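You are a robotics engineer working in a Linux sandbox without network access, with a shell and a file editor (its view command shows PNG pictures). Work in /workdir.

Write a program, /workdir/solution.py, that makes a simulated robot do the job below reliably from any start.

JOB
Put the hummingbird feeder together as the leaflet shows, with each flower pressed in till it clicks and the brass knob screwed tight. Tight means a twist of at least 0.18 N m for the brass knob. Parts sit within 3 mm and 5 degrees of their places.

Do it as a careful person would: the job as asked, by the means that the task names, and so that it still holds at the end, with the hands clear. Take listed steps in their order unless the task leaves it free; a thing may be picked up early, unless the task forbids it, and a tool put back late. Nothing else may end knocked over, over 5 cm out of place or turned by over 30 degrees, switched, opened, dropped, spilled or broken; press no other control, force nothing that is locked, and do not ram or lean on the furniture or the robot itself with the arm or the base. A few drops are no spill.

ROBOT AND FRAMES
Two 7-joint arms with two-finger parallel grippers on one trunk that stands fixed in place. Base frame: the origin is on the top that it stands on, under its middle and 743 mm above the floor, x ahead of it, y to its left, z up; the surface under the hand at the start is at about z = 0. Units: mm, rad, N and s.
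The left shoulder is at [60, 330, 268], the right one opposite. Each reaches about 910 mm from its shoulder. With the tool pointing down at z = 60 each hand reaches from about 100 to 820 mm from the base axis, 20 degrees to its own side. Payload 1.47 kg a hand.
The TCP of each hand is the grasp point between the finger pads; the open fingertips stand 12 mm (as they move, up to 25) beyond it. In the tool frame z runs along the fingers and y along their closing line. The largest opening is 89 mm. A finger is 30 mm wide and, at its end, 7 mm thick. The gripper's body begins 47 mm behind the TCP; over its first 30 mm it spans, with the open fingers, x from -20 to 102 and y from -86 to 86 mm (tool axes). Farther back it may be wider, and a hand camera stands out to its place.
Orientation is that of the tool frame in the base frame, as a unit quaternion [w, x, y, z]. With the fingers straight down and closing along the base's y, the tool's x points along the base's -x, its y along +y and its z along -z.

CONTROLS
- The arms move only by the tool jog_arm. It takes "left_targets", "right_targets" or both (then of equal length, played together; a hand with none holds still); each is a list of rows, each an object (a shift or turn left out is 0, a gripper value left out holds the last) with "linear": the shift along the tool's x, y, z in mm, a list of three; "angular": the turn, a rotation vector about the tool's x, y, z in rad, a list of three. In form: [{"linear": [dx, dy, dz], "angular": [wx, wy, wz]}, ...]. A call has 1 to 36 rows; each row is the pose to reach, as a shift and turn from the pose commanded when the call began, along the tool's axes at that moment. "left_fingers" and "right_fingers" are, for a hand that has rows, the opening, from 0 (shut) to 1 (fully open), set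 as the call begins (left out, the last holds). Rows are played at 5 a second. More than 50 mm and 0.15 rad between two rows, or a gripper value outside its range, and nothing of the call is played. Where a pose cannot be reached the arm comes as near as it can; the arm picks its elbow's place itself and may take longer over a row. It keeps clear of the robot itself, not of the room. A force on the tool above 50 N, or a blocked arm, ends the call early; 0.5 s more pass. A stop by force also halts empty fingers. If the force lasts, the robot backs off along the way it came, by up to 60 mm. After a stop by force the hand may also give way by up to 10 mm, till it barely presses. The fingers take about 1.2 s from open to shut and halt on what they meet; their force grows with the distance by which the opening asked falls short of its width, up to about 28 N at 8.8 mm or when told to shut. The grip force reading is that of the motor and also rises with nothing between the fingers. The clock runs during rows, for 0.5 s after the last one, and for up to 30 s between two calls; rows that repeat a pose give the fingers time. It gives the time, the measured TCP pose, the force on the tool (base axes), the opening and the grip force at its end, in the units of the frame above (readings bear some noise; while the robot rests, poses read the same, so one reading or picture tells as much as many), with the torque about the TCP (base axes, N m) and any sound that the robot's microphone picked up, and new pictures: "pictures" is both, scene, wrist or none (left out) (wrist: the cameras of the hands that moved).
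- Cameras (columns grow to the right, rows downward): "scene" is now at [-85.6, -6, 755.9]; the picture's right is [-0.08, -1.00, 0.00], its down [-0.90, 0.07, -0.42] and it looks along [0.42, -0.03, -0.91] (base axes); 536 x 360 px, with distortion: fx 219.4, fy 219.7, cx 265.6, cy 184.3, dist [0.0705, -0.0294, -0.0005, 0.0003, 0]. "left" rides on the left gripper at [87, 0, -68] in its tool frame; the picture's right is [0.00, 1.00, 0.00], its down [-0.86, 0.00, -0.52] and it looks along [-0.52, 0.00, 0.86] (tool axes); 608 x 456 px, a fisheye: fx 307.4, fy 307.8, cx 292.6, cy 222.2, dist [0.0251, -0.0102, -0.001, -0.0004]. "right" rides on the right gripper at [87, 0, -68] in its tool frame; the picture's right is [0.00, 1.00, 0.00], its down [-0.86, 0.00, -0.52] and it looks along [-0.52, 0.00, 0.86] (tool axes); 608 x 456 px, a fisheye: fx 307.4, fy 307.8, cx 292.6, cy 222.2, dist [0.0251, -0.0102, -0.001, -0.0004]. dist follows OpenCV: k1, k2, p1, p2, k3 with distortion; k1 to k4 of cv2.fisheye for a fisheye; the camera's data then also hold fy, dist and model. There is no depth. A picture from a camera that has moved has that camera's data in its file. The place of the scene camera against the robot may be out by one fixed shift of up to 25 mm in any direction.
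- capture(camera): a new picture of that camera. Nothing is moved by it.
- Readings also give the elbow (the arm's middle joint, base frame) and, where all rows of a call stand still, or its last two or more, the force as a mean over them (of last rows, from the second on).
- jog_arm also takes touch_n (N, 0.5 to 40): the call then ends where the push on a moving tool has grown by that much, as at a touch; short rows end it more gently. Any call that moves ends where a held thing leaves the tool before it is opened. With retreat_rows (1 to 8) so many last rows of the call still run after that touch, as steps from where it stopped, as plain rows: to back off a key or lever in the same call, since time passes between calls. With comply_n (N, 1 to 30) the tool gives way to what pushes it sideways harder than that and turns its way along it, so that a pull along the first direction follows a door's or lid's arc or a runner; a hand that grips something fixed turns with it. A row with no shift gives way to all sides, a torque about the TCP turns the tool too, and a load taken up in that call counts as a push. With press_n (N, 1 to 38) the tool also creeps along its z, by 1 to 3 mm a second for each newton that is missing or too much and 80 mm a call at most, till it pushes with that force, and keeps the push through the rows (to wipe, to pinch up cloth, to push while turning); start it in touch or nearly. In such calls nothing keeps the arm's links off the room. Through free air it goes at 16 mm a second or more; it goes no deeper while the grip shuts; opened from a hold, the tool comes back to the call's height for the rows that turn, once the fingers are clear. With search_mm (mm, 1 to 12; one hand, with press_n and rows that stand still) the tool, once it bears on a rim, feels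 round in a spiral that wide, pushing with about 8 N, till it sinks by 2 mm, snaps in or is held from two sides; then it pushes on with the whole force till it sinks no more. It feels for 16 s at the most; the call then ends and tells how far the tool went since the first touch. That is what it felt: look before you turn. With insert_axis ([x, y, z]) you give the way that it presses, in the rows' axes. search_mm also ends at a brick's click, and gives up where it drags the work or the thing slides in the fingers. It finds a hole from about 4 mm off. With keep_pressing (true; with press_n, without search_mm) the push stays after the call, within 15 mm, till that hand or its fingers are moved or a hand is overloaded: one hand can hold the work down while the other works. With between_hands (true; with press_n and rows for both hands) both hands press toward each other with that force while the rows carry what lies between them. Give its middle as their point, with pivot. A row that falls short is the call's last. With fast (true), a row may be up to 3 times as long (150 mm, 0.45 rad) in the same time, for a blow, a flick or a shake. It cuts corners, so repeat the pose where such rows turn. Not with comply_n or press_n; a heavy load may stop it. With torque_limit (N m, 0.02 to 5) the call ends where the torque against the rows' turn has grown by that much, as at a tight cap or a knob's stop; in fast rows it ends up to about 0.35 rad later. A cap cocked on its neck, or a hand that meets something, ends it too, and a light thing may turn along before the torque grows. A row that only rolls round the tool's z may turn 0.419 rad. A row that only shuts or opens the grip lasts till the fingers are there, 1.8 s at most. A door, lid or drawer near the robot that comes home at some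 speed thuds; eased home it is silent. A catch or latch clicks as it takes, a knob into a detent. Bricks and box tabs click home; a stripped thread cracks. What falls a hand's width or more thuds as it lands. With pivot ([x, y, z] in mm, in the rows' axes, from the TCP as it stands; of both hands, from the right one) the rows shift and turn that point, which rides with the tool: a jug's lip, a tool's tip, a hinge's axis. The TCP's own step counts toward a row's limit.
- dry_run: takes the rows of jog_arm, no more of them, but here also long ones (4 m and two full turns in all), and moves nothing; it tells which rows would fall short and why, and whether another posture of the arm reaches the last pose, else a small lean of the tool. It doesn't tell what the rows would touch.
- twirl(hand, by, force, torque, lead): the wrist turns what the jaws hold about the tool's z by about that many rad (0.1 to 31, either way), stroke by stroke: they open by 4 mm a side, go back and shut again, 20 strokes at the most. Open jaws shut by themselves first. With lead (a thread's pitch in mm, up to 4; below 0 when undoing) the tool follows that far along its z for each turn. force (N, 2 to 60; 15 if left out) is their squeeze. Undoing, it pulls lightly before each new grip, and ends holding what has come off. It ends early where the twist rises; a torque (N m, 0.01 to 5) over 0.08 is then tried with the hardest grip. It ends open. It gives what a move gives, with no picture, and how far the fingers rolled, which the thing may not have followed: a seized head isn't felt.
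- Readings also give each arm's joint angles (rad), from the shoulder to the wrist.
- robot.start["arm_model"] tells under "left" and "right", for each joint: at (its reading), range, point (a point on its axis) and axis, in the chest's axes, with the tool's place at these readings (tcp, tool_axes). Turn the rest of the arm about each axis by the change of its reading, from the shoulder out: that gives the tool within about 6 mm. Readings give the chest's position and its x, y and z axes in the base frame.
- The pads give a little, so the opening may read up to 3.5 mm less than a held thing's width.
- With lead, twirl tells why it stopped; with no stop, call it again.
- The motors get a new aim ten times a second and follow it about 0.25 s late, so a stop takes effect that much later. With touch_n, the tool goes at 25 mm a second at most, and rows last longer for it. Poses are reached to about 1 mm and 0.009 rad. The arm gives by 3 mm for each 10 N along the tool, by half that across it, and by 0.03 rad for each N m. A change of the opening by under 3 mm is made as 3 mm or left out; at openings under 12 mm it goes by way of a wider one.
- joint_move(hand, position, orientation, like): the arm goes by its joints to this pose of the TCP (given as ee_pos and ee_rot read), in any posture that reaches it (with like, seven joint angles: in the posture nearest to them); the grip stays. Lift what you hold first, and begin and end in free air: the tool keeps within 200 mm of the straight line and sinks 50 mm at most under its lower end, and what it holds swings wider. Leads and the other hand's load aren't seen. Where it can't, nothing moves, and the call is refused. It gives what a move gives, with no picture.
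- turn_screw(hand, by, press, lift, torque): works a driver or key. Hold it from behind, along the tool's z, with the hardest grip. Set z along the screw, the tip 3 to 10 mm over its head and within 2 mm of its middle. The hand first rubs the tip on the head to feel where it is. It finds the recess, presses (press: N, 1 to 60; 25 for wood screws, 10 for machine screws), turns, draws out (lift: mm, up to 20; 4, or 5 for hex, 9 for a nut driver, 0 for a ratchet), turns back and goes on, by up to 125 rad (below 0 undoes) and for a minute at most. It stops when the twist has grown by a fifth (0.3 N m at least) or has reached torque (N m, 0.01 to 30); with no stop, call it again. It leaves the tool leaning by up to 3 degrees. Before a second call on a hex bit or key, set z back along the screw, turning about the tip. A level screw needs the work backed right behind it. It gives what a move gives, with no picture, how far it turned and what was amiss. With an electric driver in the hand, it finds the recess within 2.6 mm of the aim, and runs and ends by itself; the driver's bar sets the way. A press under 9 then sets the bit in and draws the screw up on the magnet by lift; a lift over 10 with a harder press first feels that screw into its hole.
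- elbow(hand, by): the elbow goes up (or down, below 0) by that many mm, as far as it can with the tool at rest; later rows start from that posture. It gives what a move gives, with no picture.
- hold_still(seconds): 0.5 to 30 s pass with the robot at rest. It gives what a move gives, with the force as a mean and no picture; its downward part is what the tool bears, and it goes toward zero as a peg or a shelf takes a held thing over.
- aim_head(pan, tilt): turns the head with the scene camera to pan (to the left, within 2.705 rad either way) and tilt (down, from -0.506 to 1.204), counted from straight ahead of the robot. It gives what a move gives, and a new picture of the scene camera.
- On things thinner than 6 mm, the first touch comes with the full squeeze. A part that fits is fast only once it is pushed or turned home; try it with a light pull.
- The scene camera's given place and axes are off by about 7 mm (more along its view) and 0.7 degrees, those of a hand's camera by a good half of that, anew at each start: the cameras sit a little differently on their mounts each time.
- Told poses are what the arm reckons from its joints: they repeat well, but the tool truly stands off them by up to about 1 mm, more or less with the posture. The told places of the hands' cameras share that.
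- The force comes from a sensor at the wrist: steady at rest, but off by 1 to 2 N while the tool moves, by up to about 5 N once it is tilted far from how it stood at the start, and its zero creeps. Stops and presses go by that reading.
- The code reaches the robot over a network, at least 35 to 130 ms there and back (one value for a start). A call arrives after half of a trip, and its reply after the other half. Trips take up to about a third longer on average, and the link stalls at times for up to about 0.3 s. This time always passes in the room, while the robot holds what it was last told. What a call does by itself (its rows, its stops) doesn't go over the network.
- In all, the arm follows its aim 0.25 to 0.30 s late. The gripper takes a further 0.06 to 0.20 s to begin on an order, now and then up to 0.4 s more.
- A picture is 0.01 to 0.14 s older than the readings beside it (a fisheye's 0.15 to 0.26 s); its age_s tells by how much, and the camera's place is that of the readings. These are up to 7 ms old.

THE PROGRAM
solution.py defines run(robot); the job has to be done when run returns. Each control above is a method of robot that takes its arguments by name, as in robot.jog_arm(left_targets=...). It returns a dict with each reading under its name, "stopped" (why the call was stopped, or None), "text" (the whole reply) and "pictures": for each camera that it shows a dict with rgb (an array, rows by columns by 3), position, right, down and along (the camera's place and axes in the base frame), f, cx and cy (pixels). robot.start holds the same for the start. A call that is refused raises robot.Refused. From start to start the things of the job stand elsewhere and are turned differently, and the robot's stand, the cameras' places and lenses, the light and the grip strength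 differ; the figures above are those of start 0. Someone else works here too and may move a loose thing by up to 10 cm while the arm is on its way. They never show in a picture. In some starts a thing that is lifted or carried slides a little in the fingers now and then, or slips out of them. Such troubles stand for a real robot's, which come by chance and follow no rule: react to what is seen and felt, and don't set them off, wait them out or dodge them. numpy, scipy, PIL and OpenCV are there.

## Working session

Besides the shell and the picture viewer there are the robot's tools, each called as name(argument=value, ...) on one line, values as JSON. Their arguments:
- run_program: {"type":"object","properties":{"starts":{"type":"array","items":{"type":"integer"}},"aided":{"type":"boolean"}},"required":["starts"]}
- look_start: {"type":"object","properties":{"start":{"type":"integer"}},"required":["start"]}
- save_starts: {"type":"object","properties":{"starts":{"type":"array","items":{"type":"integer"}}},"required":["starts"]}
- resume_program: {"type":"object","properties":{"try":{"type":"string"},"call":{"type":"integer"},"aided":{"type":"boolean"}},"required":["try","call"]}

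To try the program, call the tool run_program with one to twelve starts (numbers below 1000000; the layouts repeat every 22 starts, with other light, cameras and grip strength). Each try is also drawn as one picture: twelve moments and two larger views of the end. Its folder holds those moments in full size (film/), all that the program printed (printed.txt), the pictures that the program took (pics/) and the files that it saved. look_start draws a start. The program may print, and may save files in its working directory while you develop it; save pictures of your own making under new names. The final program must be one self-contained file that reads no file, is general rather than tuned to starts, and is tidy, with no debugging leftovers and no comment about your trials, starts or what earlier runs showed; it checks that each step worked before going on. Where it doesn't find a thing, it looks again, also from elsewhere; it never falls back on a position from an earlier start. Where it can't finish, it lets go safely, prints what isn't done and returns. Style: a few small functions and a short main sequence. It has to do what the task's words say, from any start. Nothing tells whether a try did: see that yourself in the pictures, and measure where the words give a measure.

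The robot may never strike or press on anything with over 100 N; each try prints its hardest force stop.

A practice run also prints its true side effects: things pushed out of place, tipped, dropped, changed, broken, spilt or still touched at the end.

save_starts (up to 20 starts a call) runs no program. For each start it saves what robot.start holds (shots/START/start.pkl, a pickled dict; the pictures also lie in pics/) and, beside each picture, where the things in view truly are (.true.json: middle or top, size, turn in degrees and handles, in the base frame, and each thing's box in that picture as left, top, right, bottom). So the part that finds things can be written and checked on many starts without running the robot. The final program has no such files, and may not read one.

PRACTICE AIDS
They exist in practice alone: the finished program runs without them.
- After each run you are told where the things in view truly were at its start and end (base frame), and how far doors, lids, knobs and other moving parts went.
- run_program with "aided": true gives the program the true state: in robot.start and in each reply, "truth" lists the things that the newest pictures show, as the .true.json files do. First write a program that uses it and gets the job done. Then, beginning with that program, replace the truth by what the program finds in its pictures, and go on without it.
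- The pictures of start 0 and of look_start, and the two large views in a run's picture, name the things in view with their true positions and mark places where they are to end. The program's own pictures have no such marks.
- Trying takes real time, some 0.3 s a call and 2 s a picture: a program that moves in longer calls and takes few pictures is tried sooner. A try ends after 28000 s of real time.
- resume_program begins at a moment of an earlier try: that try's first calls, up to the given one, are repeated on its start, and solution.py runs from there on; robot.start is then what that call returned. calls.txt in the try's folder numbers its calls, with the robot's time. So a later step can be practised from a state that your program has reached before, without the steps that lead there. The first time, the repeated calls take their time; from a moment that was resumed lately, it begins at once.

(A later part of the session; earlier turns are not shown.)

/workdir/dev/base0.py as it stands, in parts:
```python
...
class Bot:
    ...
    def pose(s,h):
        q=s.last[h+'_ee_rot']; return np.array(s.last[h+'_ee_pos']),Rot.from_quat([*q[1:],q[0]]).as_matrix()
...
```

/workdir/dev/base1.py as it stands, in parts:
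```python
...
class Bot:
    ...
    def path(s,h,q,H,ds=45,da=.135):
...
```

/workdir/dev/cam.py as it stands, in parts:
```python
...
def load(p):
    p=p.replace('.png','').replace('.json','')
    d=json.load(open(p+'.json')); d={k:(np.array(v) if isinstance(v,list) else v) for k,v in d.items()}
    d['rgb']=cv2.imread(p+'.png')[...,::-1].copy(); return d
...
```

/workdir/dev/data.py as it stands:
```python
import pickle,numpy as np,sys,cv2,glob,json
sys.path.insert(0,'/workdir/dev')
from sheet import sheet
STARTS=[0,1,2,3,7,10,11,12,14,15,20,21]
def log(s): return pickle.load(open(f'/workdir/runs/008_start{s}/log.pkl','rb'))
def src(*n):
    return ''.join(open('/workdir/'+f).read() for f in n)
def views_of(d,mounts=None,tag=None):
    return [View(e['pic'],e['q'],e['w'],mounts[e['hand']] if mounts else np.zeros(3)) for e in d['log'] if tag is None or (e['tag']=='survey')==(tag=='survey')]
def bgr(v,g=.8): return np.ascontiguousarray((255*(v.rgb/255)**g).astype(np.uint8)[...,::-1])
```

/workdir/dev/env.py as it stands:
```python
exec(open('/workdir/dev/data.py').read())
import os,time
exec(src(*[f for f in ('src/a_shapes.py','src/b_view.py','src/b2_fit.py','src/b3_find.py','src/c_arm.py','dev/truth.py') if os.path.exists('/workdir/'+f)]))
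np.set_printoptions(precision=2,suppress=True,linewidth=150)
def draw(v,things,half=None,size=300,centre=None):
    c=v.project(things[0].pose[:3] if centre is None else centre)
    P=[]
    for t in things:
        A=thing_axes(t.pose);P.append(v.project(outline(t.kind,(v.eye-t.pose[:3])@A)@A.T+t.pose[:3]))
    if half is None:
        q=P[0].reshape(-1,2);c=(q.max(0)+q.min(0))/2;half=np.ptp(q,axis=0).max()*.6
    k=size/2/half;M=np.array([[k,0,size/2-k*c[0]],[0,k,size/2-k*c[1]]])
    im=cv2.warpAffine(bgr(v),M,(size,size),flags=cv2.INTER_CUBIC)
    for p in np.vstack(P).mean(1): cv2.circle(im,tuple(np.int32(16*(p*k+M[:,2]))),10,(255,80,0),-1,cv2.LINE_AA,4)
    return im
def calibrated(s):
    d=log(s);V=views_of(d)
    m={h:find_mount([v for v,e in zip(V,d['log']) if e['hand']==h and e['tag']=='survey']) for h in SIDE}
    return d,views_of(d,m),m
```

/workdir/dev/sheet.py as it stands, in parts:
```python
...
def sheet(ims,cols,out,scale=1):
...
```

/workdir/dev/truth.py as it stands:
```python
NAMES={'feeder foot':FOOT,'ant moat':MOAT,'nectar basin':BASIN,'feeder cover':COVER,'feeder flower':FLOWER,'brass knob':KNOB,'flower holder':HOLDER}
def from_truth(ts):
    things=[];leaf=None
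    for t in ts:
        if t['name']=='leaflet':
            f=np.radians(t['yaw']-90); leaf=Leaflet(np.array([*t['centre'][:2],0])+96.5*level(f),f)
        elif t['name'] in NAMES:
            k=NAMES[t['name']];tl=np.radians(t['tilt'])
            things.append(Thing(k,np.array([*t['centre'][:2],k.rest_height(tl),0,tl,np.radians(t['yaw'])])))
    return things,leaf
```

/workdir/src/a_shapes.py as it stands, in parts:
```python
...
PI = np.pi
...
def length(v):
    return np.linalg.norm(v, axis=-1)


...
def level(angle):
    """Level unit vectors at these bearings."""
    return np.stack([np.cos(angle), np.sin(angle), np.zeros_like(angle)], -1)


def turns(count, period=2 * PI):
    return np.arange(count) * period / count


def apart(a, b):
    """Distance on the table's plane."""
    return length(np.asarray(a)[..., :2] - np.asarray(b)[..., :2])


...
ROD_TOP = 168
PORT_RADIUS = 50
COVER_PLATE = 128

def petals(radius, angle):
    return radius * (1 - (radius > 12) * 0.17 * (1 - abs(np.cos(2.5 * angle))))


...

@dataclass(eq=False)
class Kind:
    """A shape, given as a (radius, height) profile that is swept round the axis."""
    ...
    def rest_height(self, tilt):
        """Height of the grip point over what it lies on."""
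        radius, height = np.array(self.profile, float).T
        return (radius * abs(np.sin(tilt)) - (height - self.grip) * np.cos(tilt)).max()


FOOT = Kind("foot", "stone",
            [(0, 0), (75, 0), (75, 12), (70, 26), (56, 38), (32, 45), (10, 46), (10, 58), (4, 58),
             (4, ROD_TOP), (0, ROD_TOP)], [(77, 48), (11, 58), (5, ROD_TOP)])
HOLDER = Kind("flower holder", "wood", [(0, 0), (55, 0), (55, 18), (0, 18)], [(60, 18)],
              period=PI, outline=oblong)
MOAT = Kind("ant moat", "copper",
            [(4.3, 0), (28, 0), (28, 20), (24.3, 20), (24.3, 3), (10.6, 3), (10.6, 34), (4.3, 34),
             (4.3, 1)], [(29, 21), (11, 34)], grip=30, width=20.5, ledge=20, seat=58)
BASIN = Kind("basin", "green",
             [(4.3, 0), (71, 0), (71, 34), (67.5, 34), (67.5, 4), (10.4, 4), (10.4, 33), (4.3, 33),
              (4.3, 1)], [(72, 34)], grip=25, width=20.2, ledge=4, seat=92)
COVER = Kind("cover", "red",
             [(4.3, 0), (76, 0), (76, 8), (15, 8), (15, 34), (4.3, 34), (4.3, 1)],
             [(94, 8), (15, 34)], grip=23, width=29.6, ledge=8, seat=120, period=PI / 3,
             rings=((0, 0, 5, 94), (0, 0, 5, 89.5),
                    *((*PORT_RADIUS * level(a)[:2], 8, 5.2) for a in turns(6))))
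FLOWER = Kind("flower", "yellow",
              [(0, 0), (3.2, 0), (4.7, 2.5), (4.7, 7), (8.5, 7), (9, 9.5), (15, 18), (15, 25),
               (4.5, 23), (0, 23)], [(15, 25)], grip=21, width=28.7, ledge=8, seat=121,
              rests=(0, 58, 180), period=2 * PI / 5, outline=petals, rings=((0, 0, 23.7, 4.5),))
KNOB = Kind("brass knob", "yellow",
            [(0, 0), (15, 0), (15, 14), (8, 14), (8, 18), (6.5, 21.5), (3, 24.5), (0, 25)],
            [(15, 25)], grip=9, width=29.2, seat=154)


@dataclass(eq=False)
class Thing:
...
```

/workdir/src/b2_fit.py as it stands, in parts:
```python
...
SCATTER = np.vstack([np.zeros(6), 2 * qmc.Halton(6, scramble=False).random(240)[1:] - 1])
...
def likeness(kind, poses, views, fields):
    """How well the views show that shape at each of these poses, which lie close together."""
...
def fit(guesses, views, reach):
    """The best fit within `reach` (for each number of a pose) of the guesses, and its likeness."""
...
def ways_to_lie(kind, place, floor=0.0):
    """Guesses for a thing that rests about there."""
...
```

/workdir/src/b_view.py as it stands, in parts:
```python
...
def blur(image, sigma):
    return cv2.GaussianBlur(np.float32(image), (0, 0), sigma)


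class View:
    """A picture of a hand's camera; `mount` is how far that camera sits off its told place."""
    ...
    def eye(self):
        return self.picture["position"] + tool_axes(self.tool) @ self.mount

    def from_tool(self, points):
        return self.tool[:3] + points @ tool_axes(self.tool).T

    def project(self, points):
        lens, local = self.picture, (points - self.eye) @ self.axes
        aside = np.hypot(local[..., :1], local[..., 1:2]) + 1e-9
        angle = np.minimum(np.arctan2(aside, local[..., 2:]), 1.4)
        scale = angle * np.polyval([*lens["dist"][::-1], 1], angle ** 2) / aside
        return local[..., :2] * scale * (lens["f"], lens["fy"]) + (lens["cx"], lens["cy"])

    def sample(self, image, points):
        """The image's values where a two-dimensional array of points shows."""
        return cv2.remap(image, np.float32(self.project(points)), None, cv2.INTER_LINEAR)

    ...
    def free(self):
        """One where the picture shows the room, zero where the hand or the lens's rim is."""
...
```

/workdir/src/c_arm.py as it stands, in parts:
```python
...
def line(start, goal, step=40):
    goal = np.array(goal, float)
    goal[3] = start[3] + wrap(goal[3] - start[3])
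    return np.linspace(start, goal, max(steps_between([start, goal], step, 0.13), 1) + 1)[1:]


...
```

View /workdir/v/a.png

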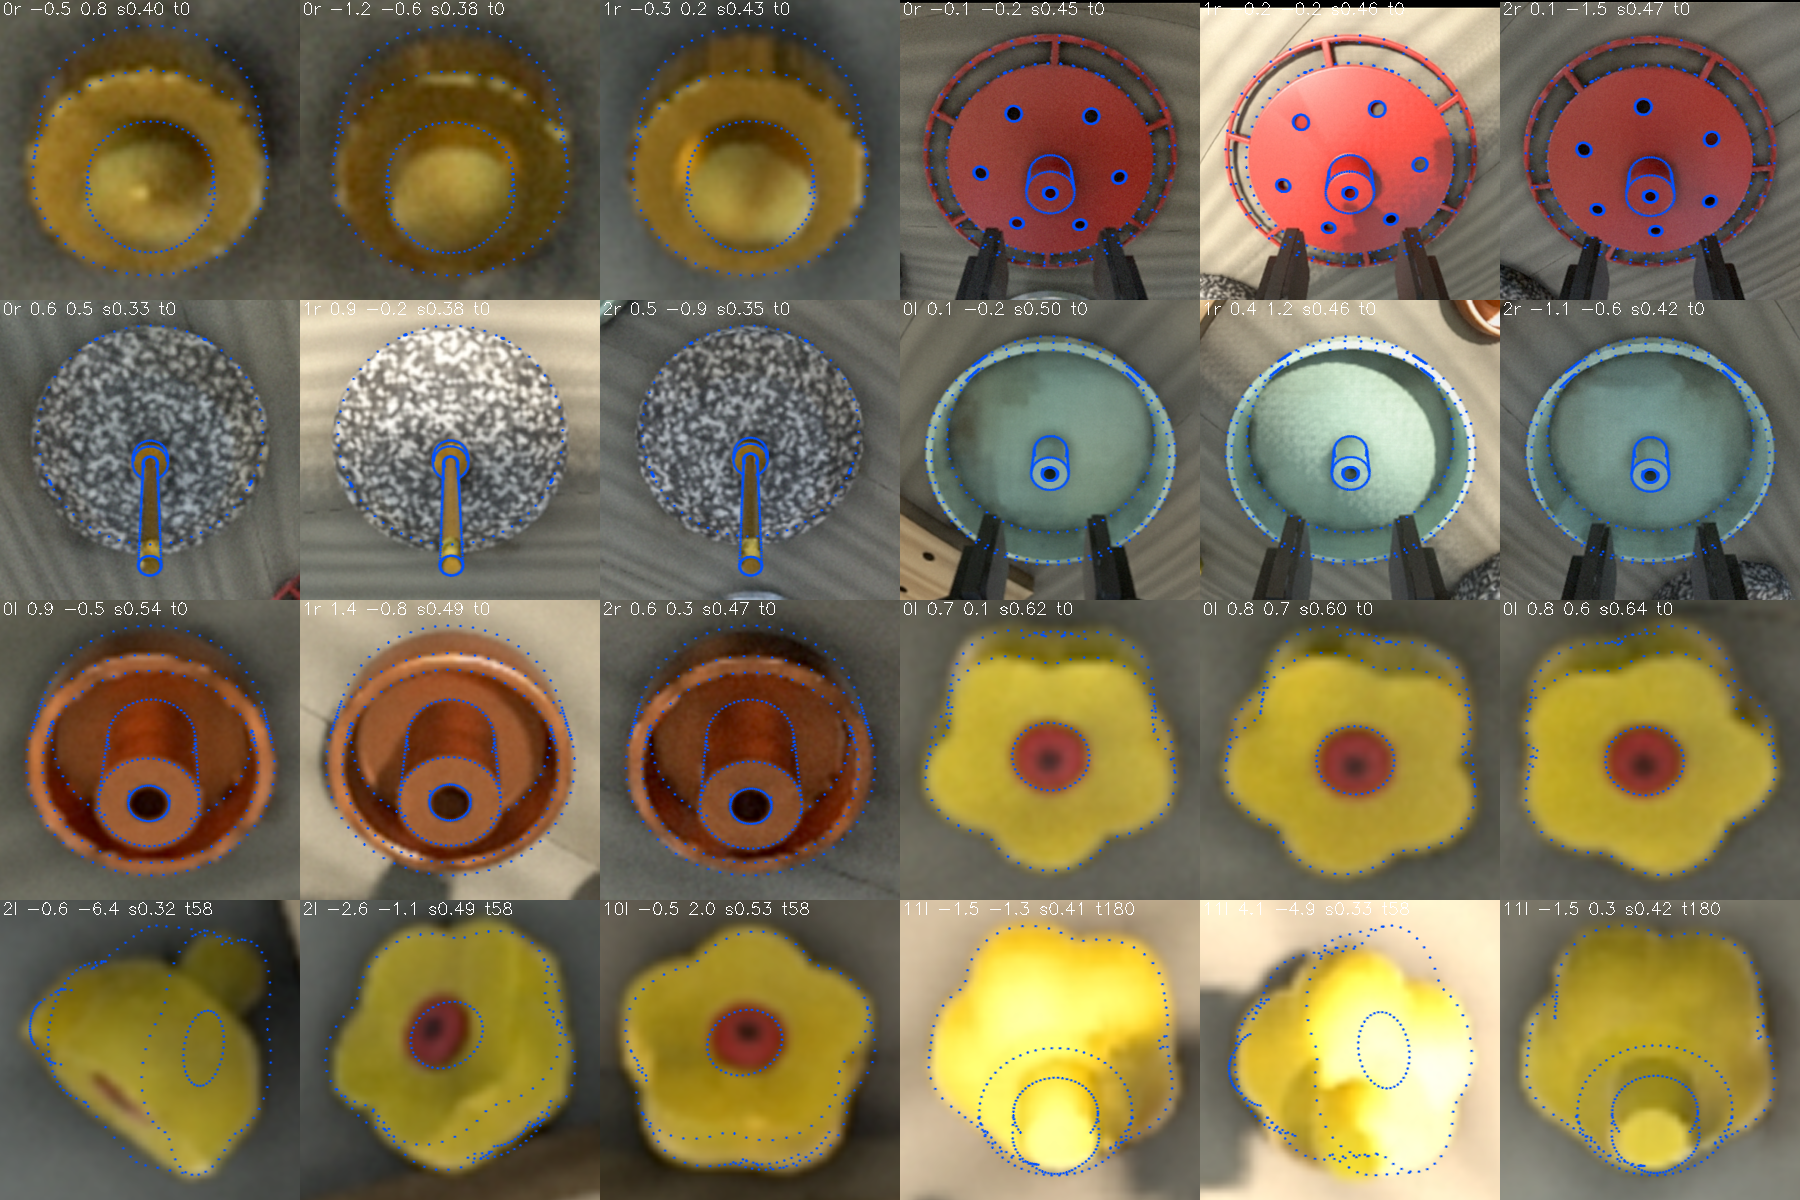

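```bash
cd /workdir && cat dev/meas.py | head -20; cat >> dev/env.py <<'E'
MOUNT_AX=np.array([[0,1,0],[-.8562,0,-.5167],[-.5167,0,.8562]]).T
M10=dict(left=np.array([-4.0,-3.0,.6]),right=np.array([-2.6,4.7,1.]))
def loadpic(p):
    p=p.replace('.png','');d=json.load(open(p+'.json')); d={k:(np.array(v) if isinstance(v,list) else v) for k,v in d.items()}
    d['rgb']=cv2.imread(p+'.png')[...,::-1].copy(); return d
def view_from(c,w,m):
    R=np.column_stack([c['right'],c['down'],c['along']])@MOUNT_AX.T;e=Rotation.from_matrix(R).as_euler('ZYX')
    return View(c,np.array([*(c['position']-R@(86.4,0,-67.6)),e[0],-e[1]]),w,m)
def old(run,i,h,w=88.8): return view_from(loadpic('/workdir/runs/%03d_start10/pics/%03d_%s'%(run,i,h)),w,M10[h])
E
ls runs/003_start10/pics/*.png runs/006_start10/pics/*.png | xargs -n1 basename | tr '\n' ' '
python3 - <<'E'
exec(open('/workdir/dev/env.py').read())
ims=[]
def crop(v,p,h=32): return cv2.resize(cv2.getRectSubPix(bgr(v,.7),(2*h,2*h),tuple(v.project(np.array(p,float)))),(400,400),interpolation=cv2.INTER_CUBIC)
for i in (33,35,38): ims.append(crop(old(3,i,'left'),(423,310,12),40))
for s in (2,10,12,15):
    d,V,m=calibrated(s)
    for e,v in zip(d['log'],V):
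        if e['tag']!='survey' and e['tag'][1][4]>.5: ims.append(crop(v,(*e['tag'][1][:2],12)))
v=old(6,112,'right',29) if os.path.exists('runs/006_start10/pics/112_right.png') else old(6,112,'left',29)
ims.append(crop(v,v.from_tool(np.array([0,0,20])),50))
sheet(ims,4,'v/a.png')
E
```

```text
import sys;sys.path.insert(0,'dev')
from calib import *;from sheet import sheet
DL=np.array([-2.9,2.6,0.8,-2.0,0.35,0.8]);DR=np.array([4.4,1.4,1.7,-1.0,0.1,0.8])
def L(run,i,h): 
    import glob
    return fixed(load(glob.glob('runs/%03d_*'%run)[0]+'/pics/%03d_%s'%(i,h)),DL if h=='left' else DR)
def side(c,xy,R,z0,z1,px=560):
    v=np.array([*xy,0.])-c['position'];v[2]=0;v/=np.linalg.norm(v);s=np.array([v[1],-v[0],0]);k=px/(2*R)
    Z,S=np.meshgrid(z1-np.arange(int((z1-z0)*k))/k,np.arange(px)/k-R,indexing='ij')
    im=warp(c,np.array([*xy,0])+S[...,None]*s+Z[...,None]*[0,0,1])[...,::-1]
    im=(255*(im/255.)**.7).astype(np.uint8).copy()
    st=5 if R<45 else 10
    for z in range(z0//st*st,z1,st):
        for r in range(-R//st*st,R,st): cv2.circle(im,(int(round((r+R)*k)),int(round((z1-z)*k))),2 if z==0 or r==0 else 1,(255,255,0),-1)
    return im
if __name__=='__main__':
    sheet([side(L(3,46,'left'),(434,146),35,-20,50),side(L(3,38,'left'),(383,425),22,-8,36),side(L(3,29,'right'),(465,-478),22,-12,32),
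    side(L(3,58,'left'),(265,-60),100,-20,180),side(L(3,21,'right'),(367,-317),100,-60,80),side(L(3,54,'left'),(300,125),80,-50,90)],3,'v/a.png')
    # triangulate cover holes
    a,b=L(3,17,'right'),L(3,19,'right')
000_left.png 000_right.png 000_scene.png 003_right.png 006_right.png 008_right.png 010_right.png 013_right.png 017_right.png 019_right.png 021_right.png 025_right.png 027_right.png 029_right.png 033_left.png 035_left.png 038_left.png 041_left.png 044_left.png 046_left.png 050_left.png 052_left.png 054_left.png 058_left.png 099_right.png 100_right.png 105_left.png 112_left.png 115_left.png 117_left.png 122_left.png 128_left.png 132_left.png 136_left.png 143_left.png 146_left.png 148_left.png 152_left.png 156_left.png 160_left.png 163_left.png 171_left.png 173_left.png 175_left.png 181_left.png 185_left.png 189_left.png 193_right.png 201_right.png 204_right.png 207_right.png 211_right.png 214_right.png 217_right.png 220_right.png 222_right.png 
```

View /workdir/v/a.png

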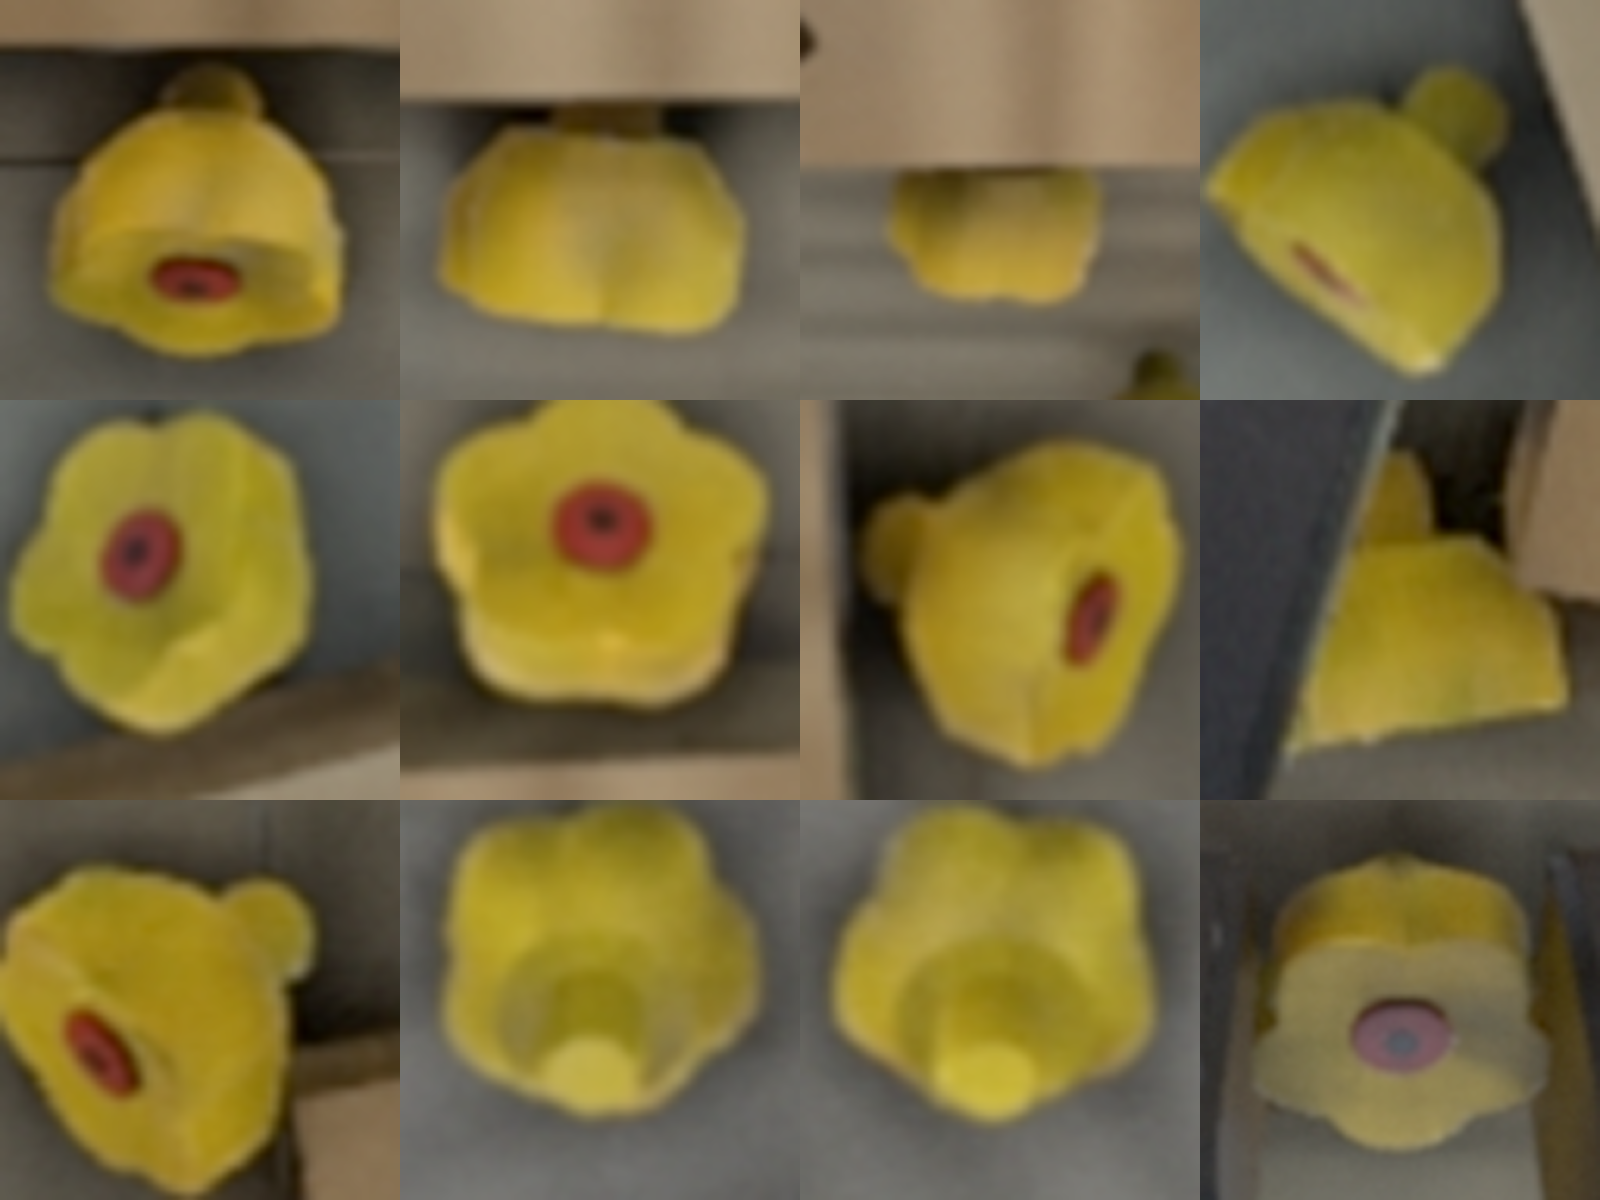

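```bash
cd /workdir && cat > dev/shape.py <<'E'
exec(open('/workdir/dev/env.py').read())
from dataclasses import replace
CAL={s:calibrated(s) for s in STARTS}
def groups(name):
    G={}
    for s in STARTS:
        d,V,m=CAL[s]
        for e,v in zip(d['log'],V):
            if e['tag']!='survey' and e['tag'][0]==name:
                tt=[t for t in from_truth(e['truth'])[0] if t.kind.name==name]
                if tt:
                    p=min(tt,key=lambda t:apart(t.pose,e['tag'][1])).pose;G.setdefault((s,*p[:2]),[p,[]])[1].append(v)
    return G
def tune(make,x,items,step,rounds=4):
    x=np.array(x,float);step=np.ones(len(x))*step
    F=[[blur(v.edges*v.free[...,None],.6) for v in V] for p,V,r,w in items]
    def refit(k,share):
        for it,f in zip(items,F):
            T=it[0]+share*np.array(it[2])*SCATTER[:120,(0,1,2,3,5,4)];it[0]=T[likeness(k,T,it[1],f).argmax()]
    def val(x):
        k=make(x);return sum(it[3]*likeness(k,it[0][None],it[1],f)[0] for it,f in zip(items,F))/sum(it[3] for it in items)
    for r in range(rounds):
        refit(make(x),.7**r);refit(make(x),.4*.7**r);b=val(x)
        for i in range(len(x)):
            for sg in (1,-1):
                for n in range(3):
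                    y=x.copy();y[i]+=sg*step[i]*.65**r;c=val(y)
                    if c>b+2e-4:x,b=y,c
                    else:break
        print(round(b,3),x,flush=True)
    return make(x)
E
cat > dev/s_flower.py <<'E'
exec(open('/workdir/dev/shape.py').read())
def make(x):
    return replace(FLOWER,profile=[(0,0),(x[0],0),(x[1],2),(x[1],x[2]),(x[3],x[2]),(x[4],x[5]),(x[6],x[7]),(0,x[7])],rings=((0,0,25,x[8]),),outline=lambda r,a:r*(1-(r>12)*x[9]/15*(1-abs(np.cos(2.5*a)))))
x=[4,4.4,10,9.5,14.5,18,15,24.3,4.2,2.5];k=make(x);items=[];HD={2:None}
for key,(p,V) in groups('flower').items():
    tl=round(np.degrees(p[4]))
    if key[0]==10 and tl: V=V+[old(3,33,'left'),old(3,35,'left')]
    if tl==0 and len(items)%2 and key[0]>7: continue
    t,sc=fit(ways_to_lie(replace(k,rests=(tl,)),p),V,(9,9,0,.25*(tl==58),0,.25));print(key[0],tl,t.pose,round(sc,2)) if tl else 0
    items.append([t.pose,V,(1,1,1*(tl==58),.08*(tl==58),0,.1),{0:1,58:6,180:3}[tl]])
k=tune(make,x,items,.5)
for it in items:
    if it[3]==6:print(it[0],k.rest_height(it[0][4]))
sheet([draw(v,[Thing(k,it[0])]) for it in sorted(items,key=lambda i:-i[3]) for v in it[1]][:18],6,'v/a.png')
E
cat > dev/s_rest.py <<'E'
exec(open('/workdir/dev/shape.py').read())
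ims=[]
for k,make,x,st in [
 (MOAT,lambda x:replace(MOAT,profile=[(x[0],0),(x[1],0),(x[2],x[3]),(x[4],x[3]),(x[5],x[6]),(x[7],x[6]),(x[7],34),(x[0],34),(x[0],1)]),[4.5,27,28.3,20,25,24,3,10.6],.6),
 (BASIN,lambda x:replace(BASIN,profile=[(x[0],0),(x[1],0),(x[2],x[3]),(x[4],x[3]),(x[5],x[6]),(x[7],x[6]),(x[7],x[8]),(x[0],x[8]),(x[0],1)]),[4.5,68,71,34,67.5,66,4,10.4,30],1),
 (COVER,lambda x:replace(COVER,profile=[(x[0],0),(x[1],0),(x[2],x[3]),(x[4],x[3]),(x[4],x[9]),(x[0],x[9]),(x[0],1)],rings=((0,0,x[5],x[6]),(0,0,x[5],x[7]),*((*PORT_RADIUS*level(a)[:2],x[3],x[8]) for a in turns(6)))),[4.5,74,76,9,15,5,94,89.5,5.2,34],.8),
 (KNOB,lambda x:replace(KNOB,profile=[(0,0),(x[0],0),(x[1],x[2]),(x[3],x[2]),(x[3],x[4]),(x[5],22.5),(x[6],25),(0,25)]),[14.5,15,14,8,18,6.5,3],.6),
 (FOOT,lambda x:replace(FOOT,profile=[(0,0),(x[0],0),(x[1],12),(x[2],26),(56,38),(32,x[3]-1),(x[4],x[3]),(x[4],x[6]),(x[5],x[6]),(x[5],168),(0,168)]),[73,75,70,46,10,4,58],[2,1,1,2,.5,.3,1.5])]:
    items=[]
    for key,(p,V) in groups(k.name).items():
        t,sc=fit(ways_to_lie(k,p),V,(3,3,0,0,0,.25*(k.period>0)));items.append([t.pose,V,(1,1,0,0,0,.02*(k.period>0)),1])
    print(k.name);k2=tune(make,x,items,np.array(st));ims+=[draw(it[1][0],[Thing(k2,it[0])],size=380) for it in items[2:4]]
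sheet(ims[::2]+ims[1::2],5,'v/b.png')
E
export OMP_NUM_THREADS=1; (python3 dev/s_flower.py > v/1.txt 2>&1 & python3 dev/s_rest.py > v/2.txt 2>&1; wait); cat v/1.txt v/2.txt
```

```text
2 58 [331.4  215.14  14.52   1.91   1.01   0.96] 0.39
10 58 [428.29 309.99  14.52   6.16   1.01   0.88] 0.36
11 180 [455.56  21.94   3.3    0.     3.14   0.81] 0.36
11 180 [178.6   93.79   3.3    0.     3.14   0.05] 0.46
12 58 [ 93.03 -65.33  14.52   5.21   1.01   0.53] 0.38
15 180 [458.86  99.98   3.3    0.     3.14   0.32] 0.44
20 180 [224.73 170.92   3.3    0.     3.14   0.74] 0.5
0.491 [ 3.5  4.4  9.5  9.5 15.  17.5 15.  24.8  4.2  2. ]
0.505 [ 3.5   4.73  9.5   9.5  15.   17.5  14.68 25.12  4.2   2.  ]
0.512 [ 3.5   4.51  9.71  9.5  15.   17.5  14.68 25.12  4.41  2.  ]
0.515 [ 3.36  4.51  9.71  9.5  14.86 17.36 14.54 25.26  4.41  2.  ]
[331.54 215.09  15.16   1.91   1.01   1.24] 14.53175580192915
[428.6  309.9   13.18   6.21   1.01   1.13] 14.53175580192915
[ 92.43 -64.74  14.84   5.19   1.01   0.67] 14.53175580192915
ant moat
0.524 [ 3.9 27.  27.7 18.8 24.4 24.6  3.  11.2]
0.53 [ 3.9  27.   28.09 18.41 24.01 24.6   3.   11.2 ]
0.534 [ 3.9  27.   28.09 18.66 24.01 24.6   3.25 10.95]
0.538 [ 3.9  26.84 27.93 18.83 24.17 24.6   3.25 11.11]
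basin
0.436 [ 3.5 68.  71.  33.  67.5 67.   5.  10.4 32. ]
0.455 [ 4.15 68.   71.   32.35 67.5  67.    5.   10.4  32.  ]
0.471 [ 4.15 68.   71.42 32.35 67.08 67.    5.   10.4  32.  ]
0.476 [ 3.88 68.   71.42 32.35 67.35 67.27  4.73 10.13 32.  ]
cover
0.549 [ 3.7 74.  74.4  9.  15.   7.4 94.  90.3  4.4 33.2]
0.561 [ 4.22 75.04 74.4   9.   15.    7.4  94.   89.78  4.92 33.72]
0.566 [ 3.88 75.04 74.74  9.   15.    7.74 94.   89.78  4.58 33.72]
0.569 [ 3.88 74.6  74.74  9.   15.    7.74 94.   89.78  4.8  33.72]
brass knob
0.426 [13.3 15.  14.   8.  19.8  5.3  1.8]
0.43 [13.3  15.   14.    8.   20.58  5.3   1.8 ]
0.432 [13.3  15.25 14.    8.   20.58  5.3   1.8 ]
0.432 [13.3  15.25 14.    8.   20.58  5.3   1.8 ]
foot
0.328 [73.  75.  71.  52.  10.5  3.4 58. ]
0.335 [73.  75.  71.  54.6 10.5  3.6 58. ]
0.336 [73.   75.   71.42 54.6  10.5   3.6  58.  ]
0.338 [73.   75.   71.42 54.6  10.5   3.51 58.  ]
```

View /workdir/v/a.png

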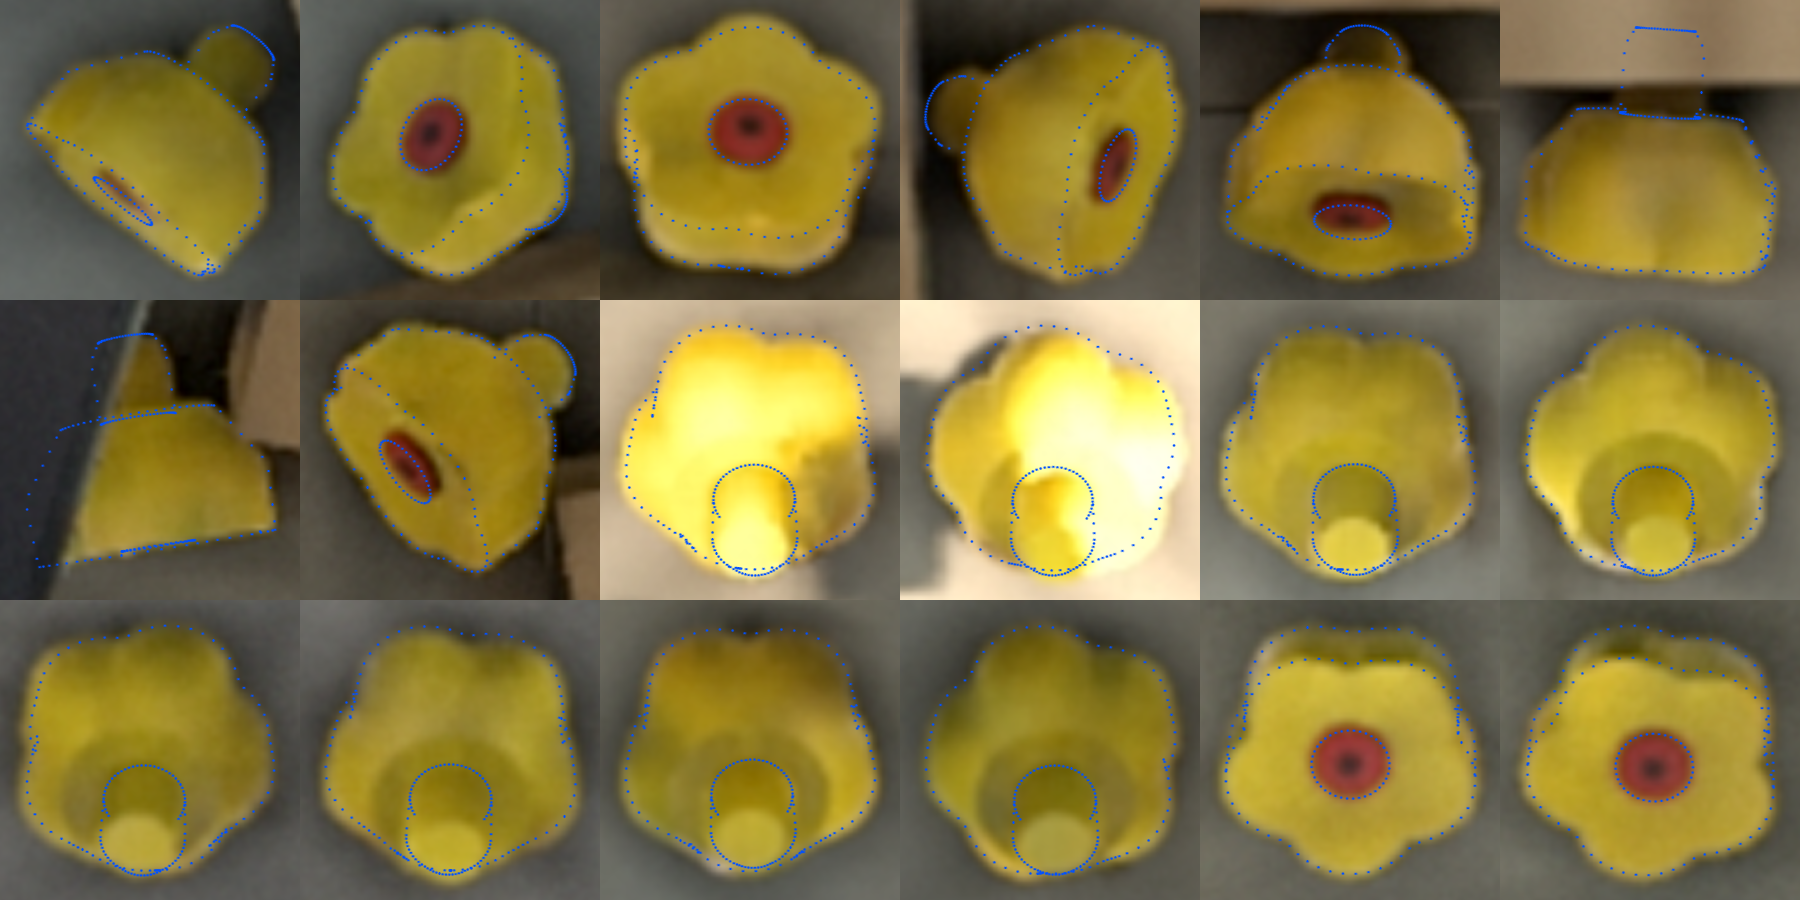

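View /workdir/v/b.png

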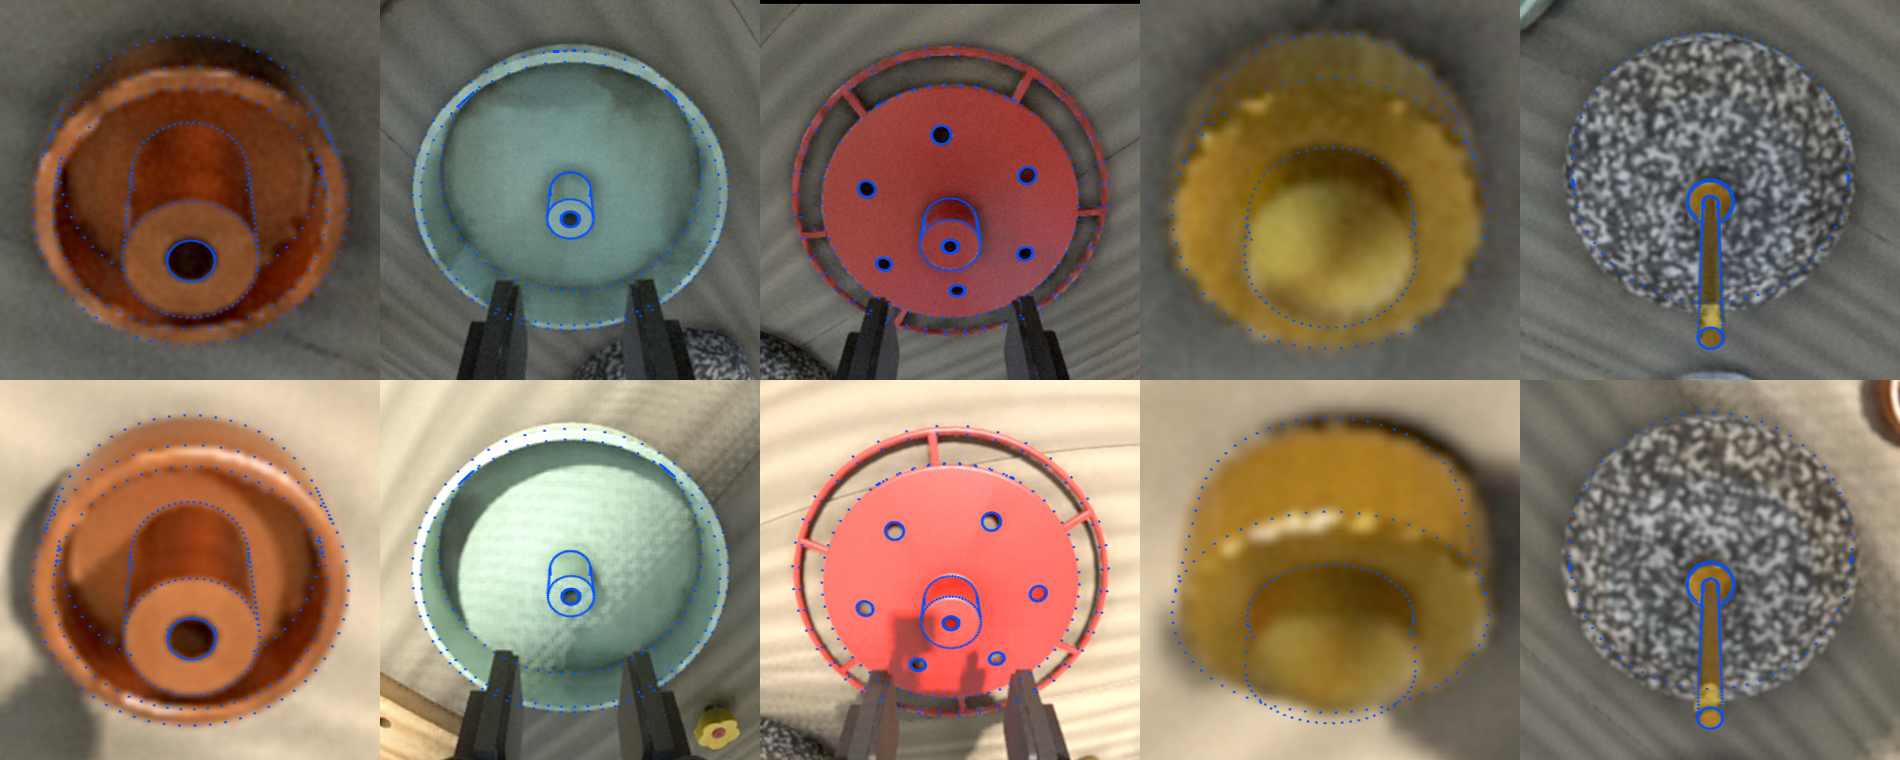

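```bash
cd /workdir && python3 - <<'E'
import re
s=open('src/a_shapes.py').read()
a=s.index('FOOT = Kind(');b=s.index('@dataclass(eq=False)\nclass Thing')
s=s[:a]+'''FOOT = Kind("foot", "stone",
            [(0, 0), (73, 0), (75, 12), (71.5, 26), (58, 40), (34, 52), (10.5, 55), (10.5, 58),
             (3.6, 58), (3.6, ROD_TOP), (0, ROD_TOP)], [(77, 40), (55, 58), (5, ROD_TOP)])
HOLDER = Kind("flower holder", "wood", [(0, 0), (55, 0), (55, 18), (0, 18)], [(60, 18)],
              period=PI, outline=oblong)
MOAT = Kind("ant moat", "copper",
            [(4, 0), (27, 0), (28, 19), (24.3, 19), (24.3, 3), (11, 3), (11, 34), (4, 34), (4, 1)],
            [(29, 20), (11, 34)], grip=30, width=20.5, ledge=20, seat=58)
BASIN = Kind("basin", "green",
             [(4, 0), (68, 0), (71.4, 32.5), (67.3, 32.5), (67.3, 4.5), (10.2, 4.5), (10.2, 32),
              (4, 32), (4, 1)], [(72, 34)], grip=25, width=20.2, ledge=5, seat=92)
COVER = Kind("cover", "red",
             [(4, 0), (74.7, 0), (74.7, 9), (15, 9), (15, 34), (4, 34), (4, 1)],
             [(94, 9), (15, 34)], grip=23, width=29.6, ledge=9, seat=120, period=PI / 3,
             rings=((0, 0, 7.5, 94), (0, 0, 7.5, 89.8),
                    *((*PORT_RADIUS * level(a)[:2], 9, 4.8) for a in turns(6))))
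FLOWER = Kind("flower", "yellow",
              [(0, 0), (3.6, 0), (4.5, 2), (4.5, 9.5), (9.5, 9.5), (15, 17.4), (15, 24.8), (0, 24.8)],
              [(15, 25)], grip=21, width=28.7, ledge=8, seat=120.5, rests=(0, 58, 180),
              period=2 * PI / 5, outline=petals, rings=((0, 0, 24.8, 4.3),))
KNOB = Kind("brass knob", "yellow",
            [(0, 0), (13.6, 0), (15.1, 14), (8, 14), (8, 20.5), (5, 23.2), (0, 25)],
            [(15, 25)], grip=9, width=29.2, seat=154)


'''+s[b:]
s=s.replace('* 0.17 *','* 0.16 *').replace('COVER_PLATE = 128','COVER_PLATE = 129')
open('src/a_shapes.py','w').write(s)
E
cat > dev/t_col.py <<'E'
exec(open('/workdir/dev/env.py').read())
import matplotlib;matplotlib.use('Agg');import matplotlib.pyplot as plt
R={'foot':(45,45),'ant moat':(17,10),'basin':(40,6),'cover':(35,9),'flower':(9,24),'brass knob':(11,12),'flower holder':(25,18)}
P={}
for s in STARTS:
    d,V,m=calibrated(s)
    for e,v in zip(d['log'],V):
        L=np.log(blur(v.rgb,.8)+6);U=np.dstack([L[...,0]-L[...,1],L[...,1]-L[...,2]])
        dull=(v.free>0)&(abs(U[...,0]-.06)<.2)&(abs(U[...,1]-.1)<.3);U=U-np.median(U[dull],0)
        for t in from_truth(e['truth'])[0]:
            for n,(r,z) in [(t.kind.name,R[t.kind.name])]+([('eye',(2.5,24.8)),('table',(40,0))] if t.kind is FLOWER and t.upright else []):
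                if not t.upright: z=12
                if n=='eye' and length(v.eye-t.pose[:3])>220: continue
                p=(np.array([*t.pose[:2],z])+r*level(turns(12)))[None]
                if v.sample(v.free,p).min()<1 or length(v.eye-p[0,0])>560 or apart(v.eye,p[0,0])>v.eye[2]:continue
                P.setdefault(n,[]).append(np.median(v.sample(U,p)[0],0))
plt.figure(figsize=(13,10))
for n,p in P.items():p=np.array(p);plt.plot(p[:,0],p[:,1],'.',label=n)
plt.legend();plt.grid();plt.tight_layout();plt.savefig('v/a.png')
E
python3 -c "import matplotlib" 2>&1 | tail -1; python3 dev/t_col.py 2>&1 | tail -3
```

```text
ModuleNotFoundError: No module named 'matplotlib'
    import matplotlib;matplotlib.use('Agg');import matplotlib.pyplot as plt
    ^^^^^^^^^^^^^^^^^
ModuleNotFoundError: No module named 'matplotlib'
```

```bash
cd /workdir && python3 - <<'E'
s=open('dev/t_col.py').read()
s=s.replace("import matplotlib;matplotlib.use('Agg');import matplotlib.pyplot as plt\n","")
s=s[:s.index('plt.figure')]+'''
im=np.full((1100,1100,3),255,np.uint8);f=lambda p:(int(250+p[0]*400),int(900-p[1]*400))
for g in np.arange(-.5,2.3,.25):
    cv2.line(im,f((g,-1)),f((g,3)),(220,)*3);cv2.line(im,f((-1,g)),f((3,g)),(220,)*3);cv2.putText(im,'%.2f'%g,f((g,-.45)),0,.4,(0,0,0));cv2.putText(im,'%.2f'%g,f((-.6,g)),0,.4,(0,0,0))
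C={'foot':(0,0,0),'ant moat':(0,90,200),'basin':(0,160,0),'cover':(0,0,255),'flower':(0,200,220),'brass knob':(255,0,0),'flower holder':(200,200,0),'eye':(255,0,255),'table':(150,150,150)}
for i,(n,p) in enumerate(P.items()):
    cv2.putText(im,n,(900,20+20*i),0,.6,C[n],2)
    for q in p: cv2.circle(im,f(q),3,C[n],-1)
cv2.imwrite('v/a.png',im)
'''
open('dev/t_col.py','w').write(s)
E
python3 dev/t_col.py
```

```text
(no output)
```

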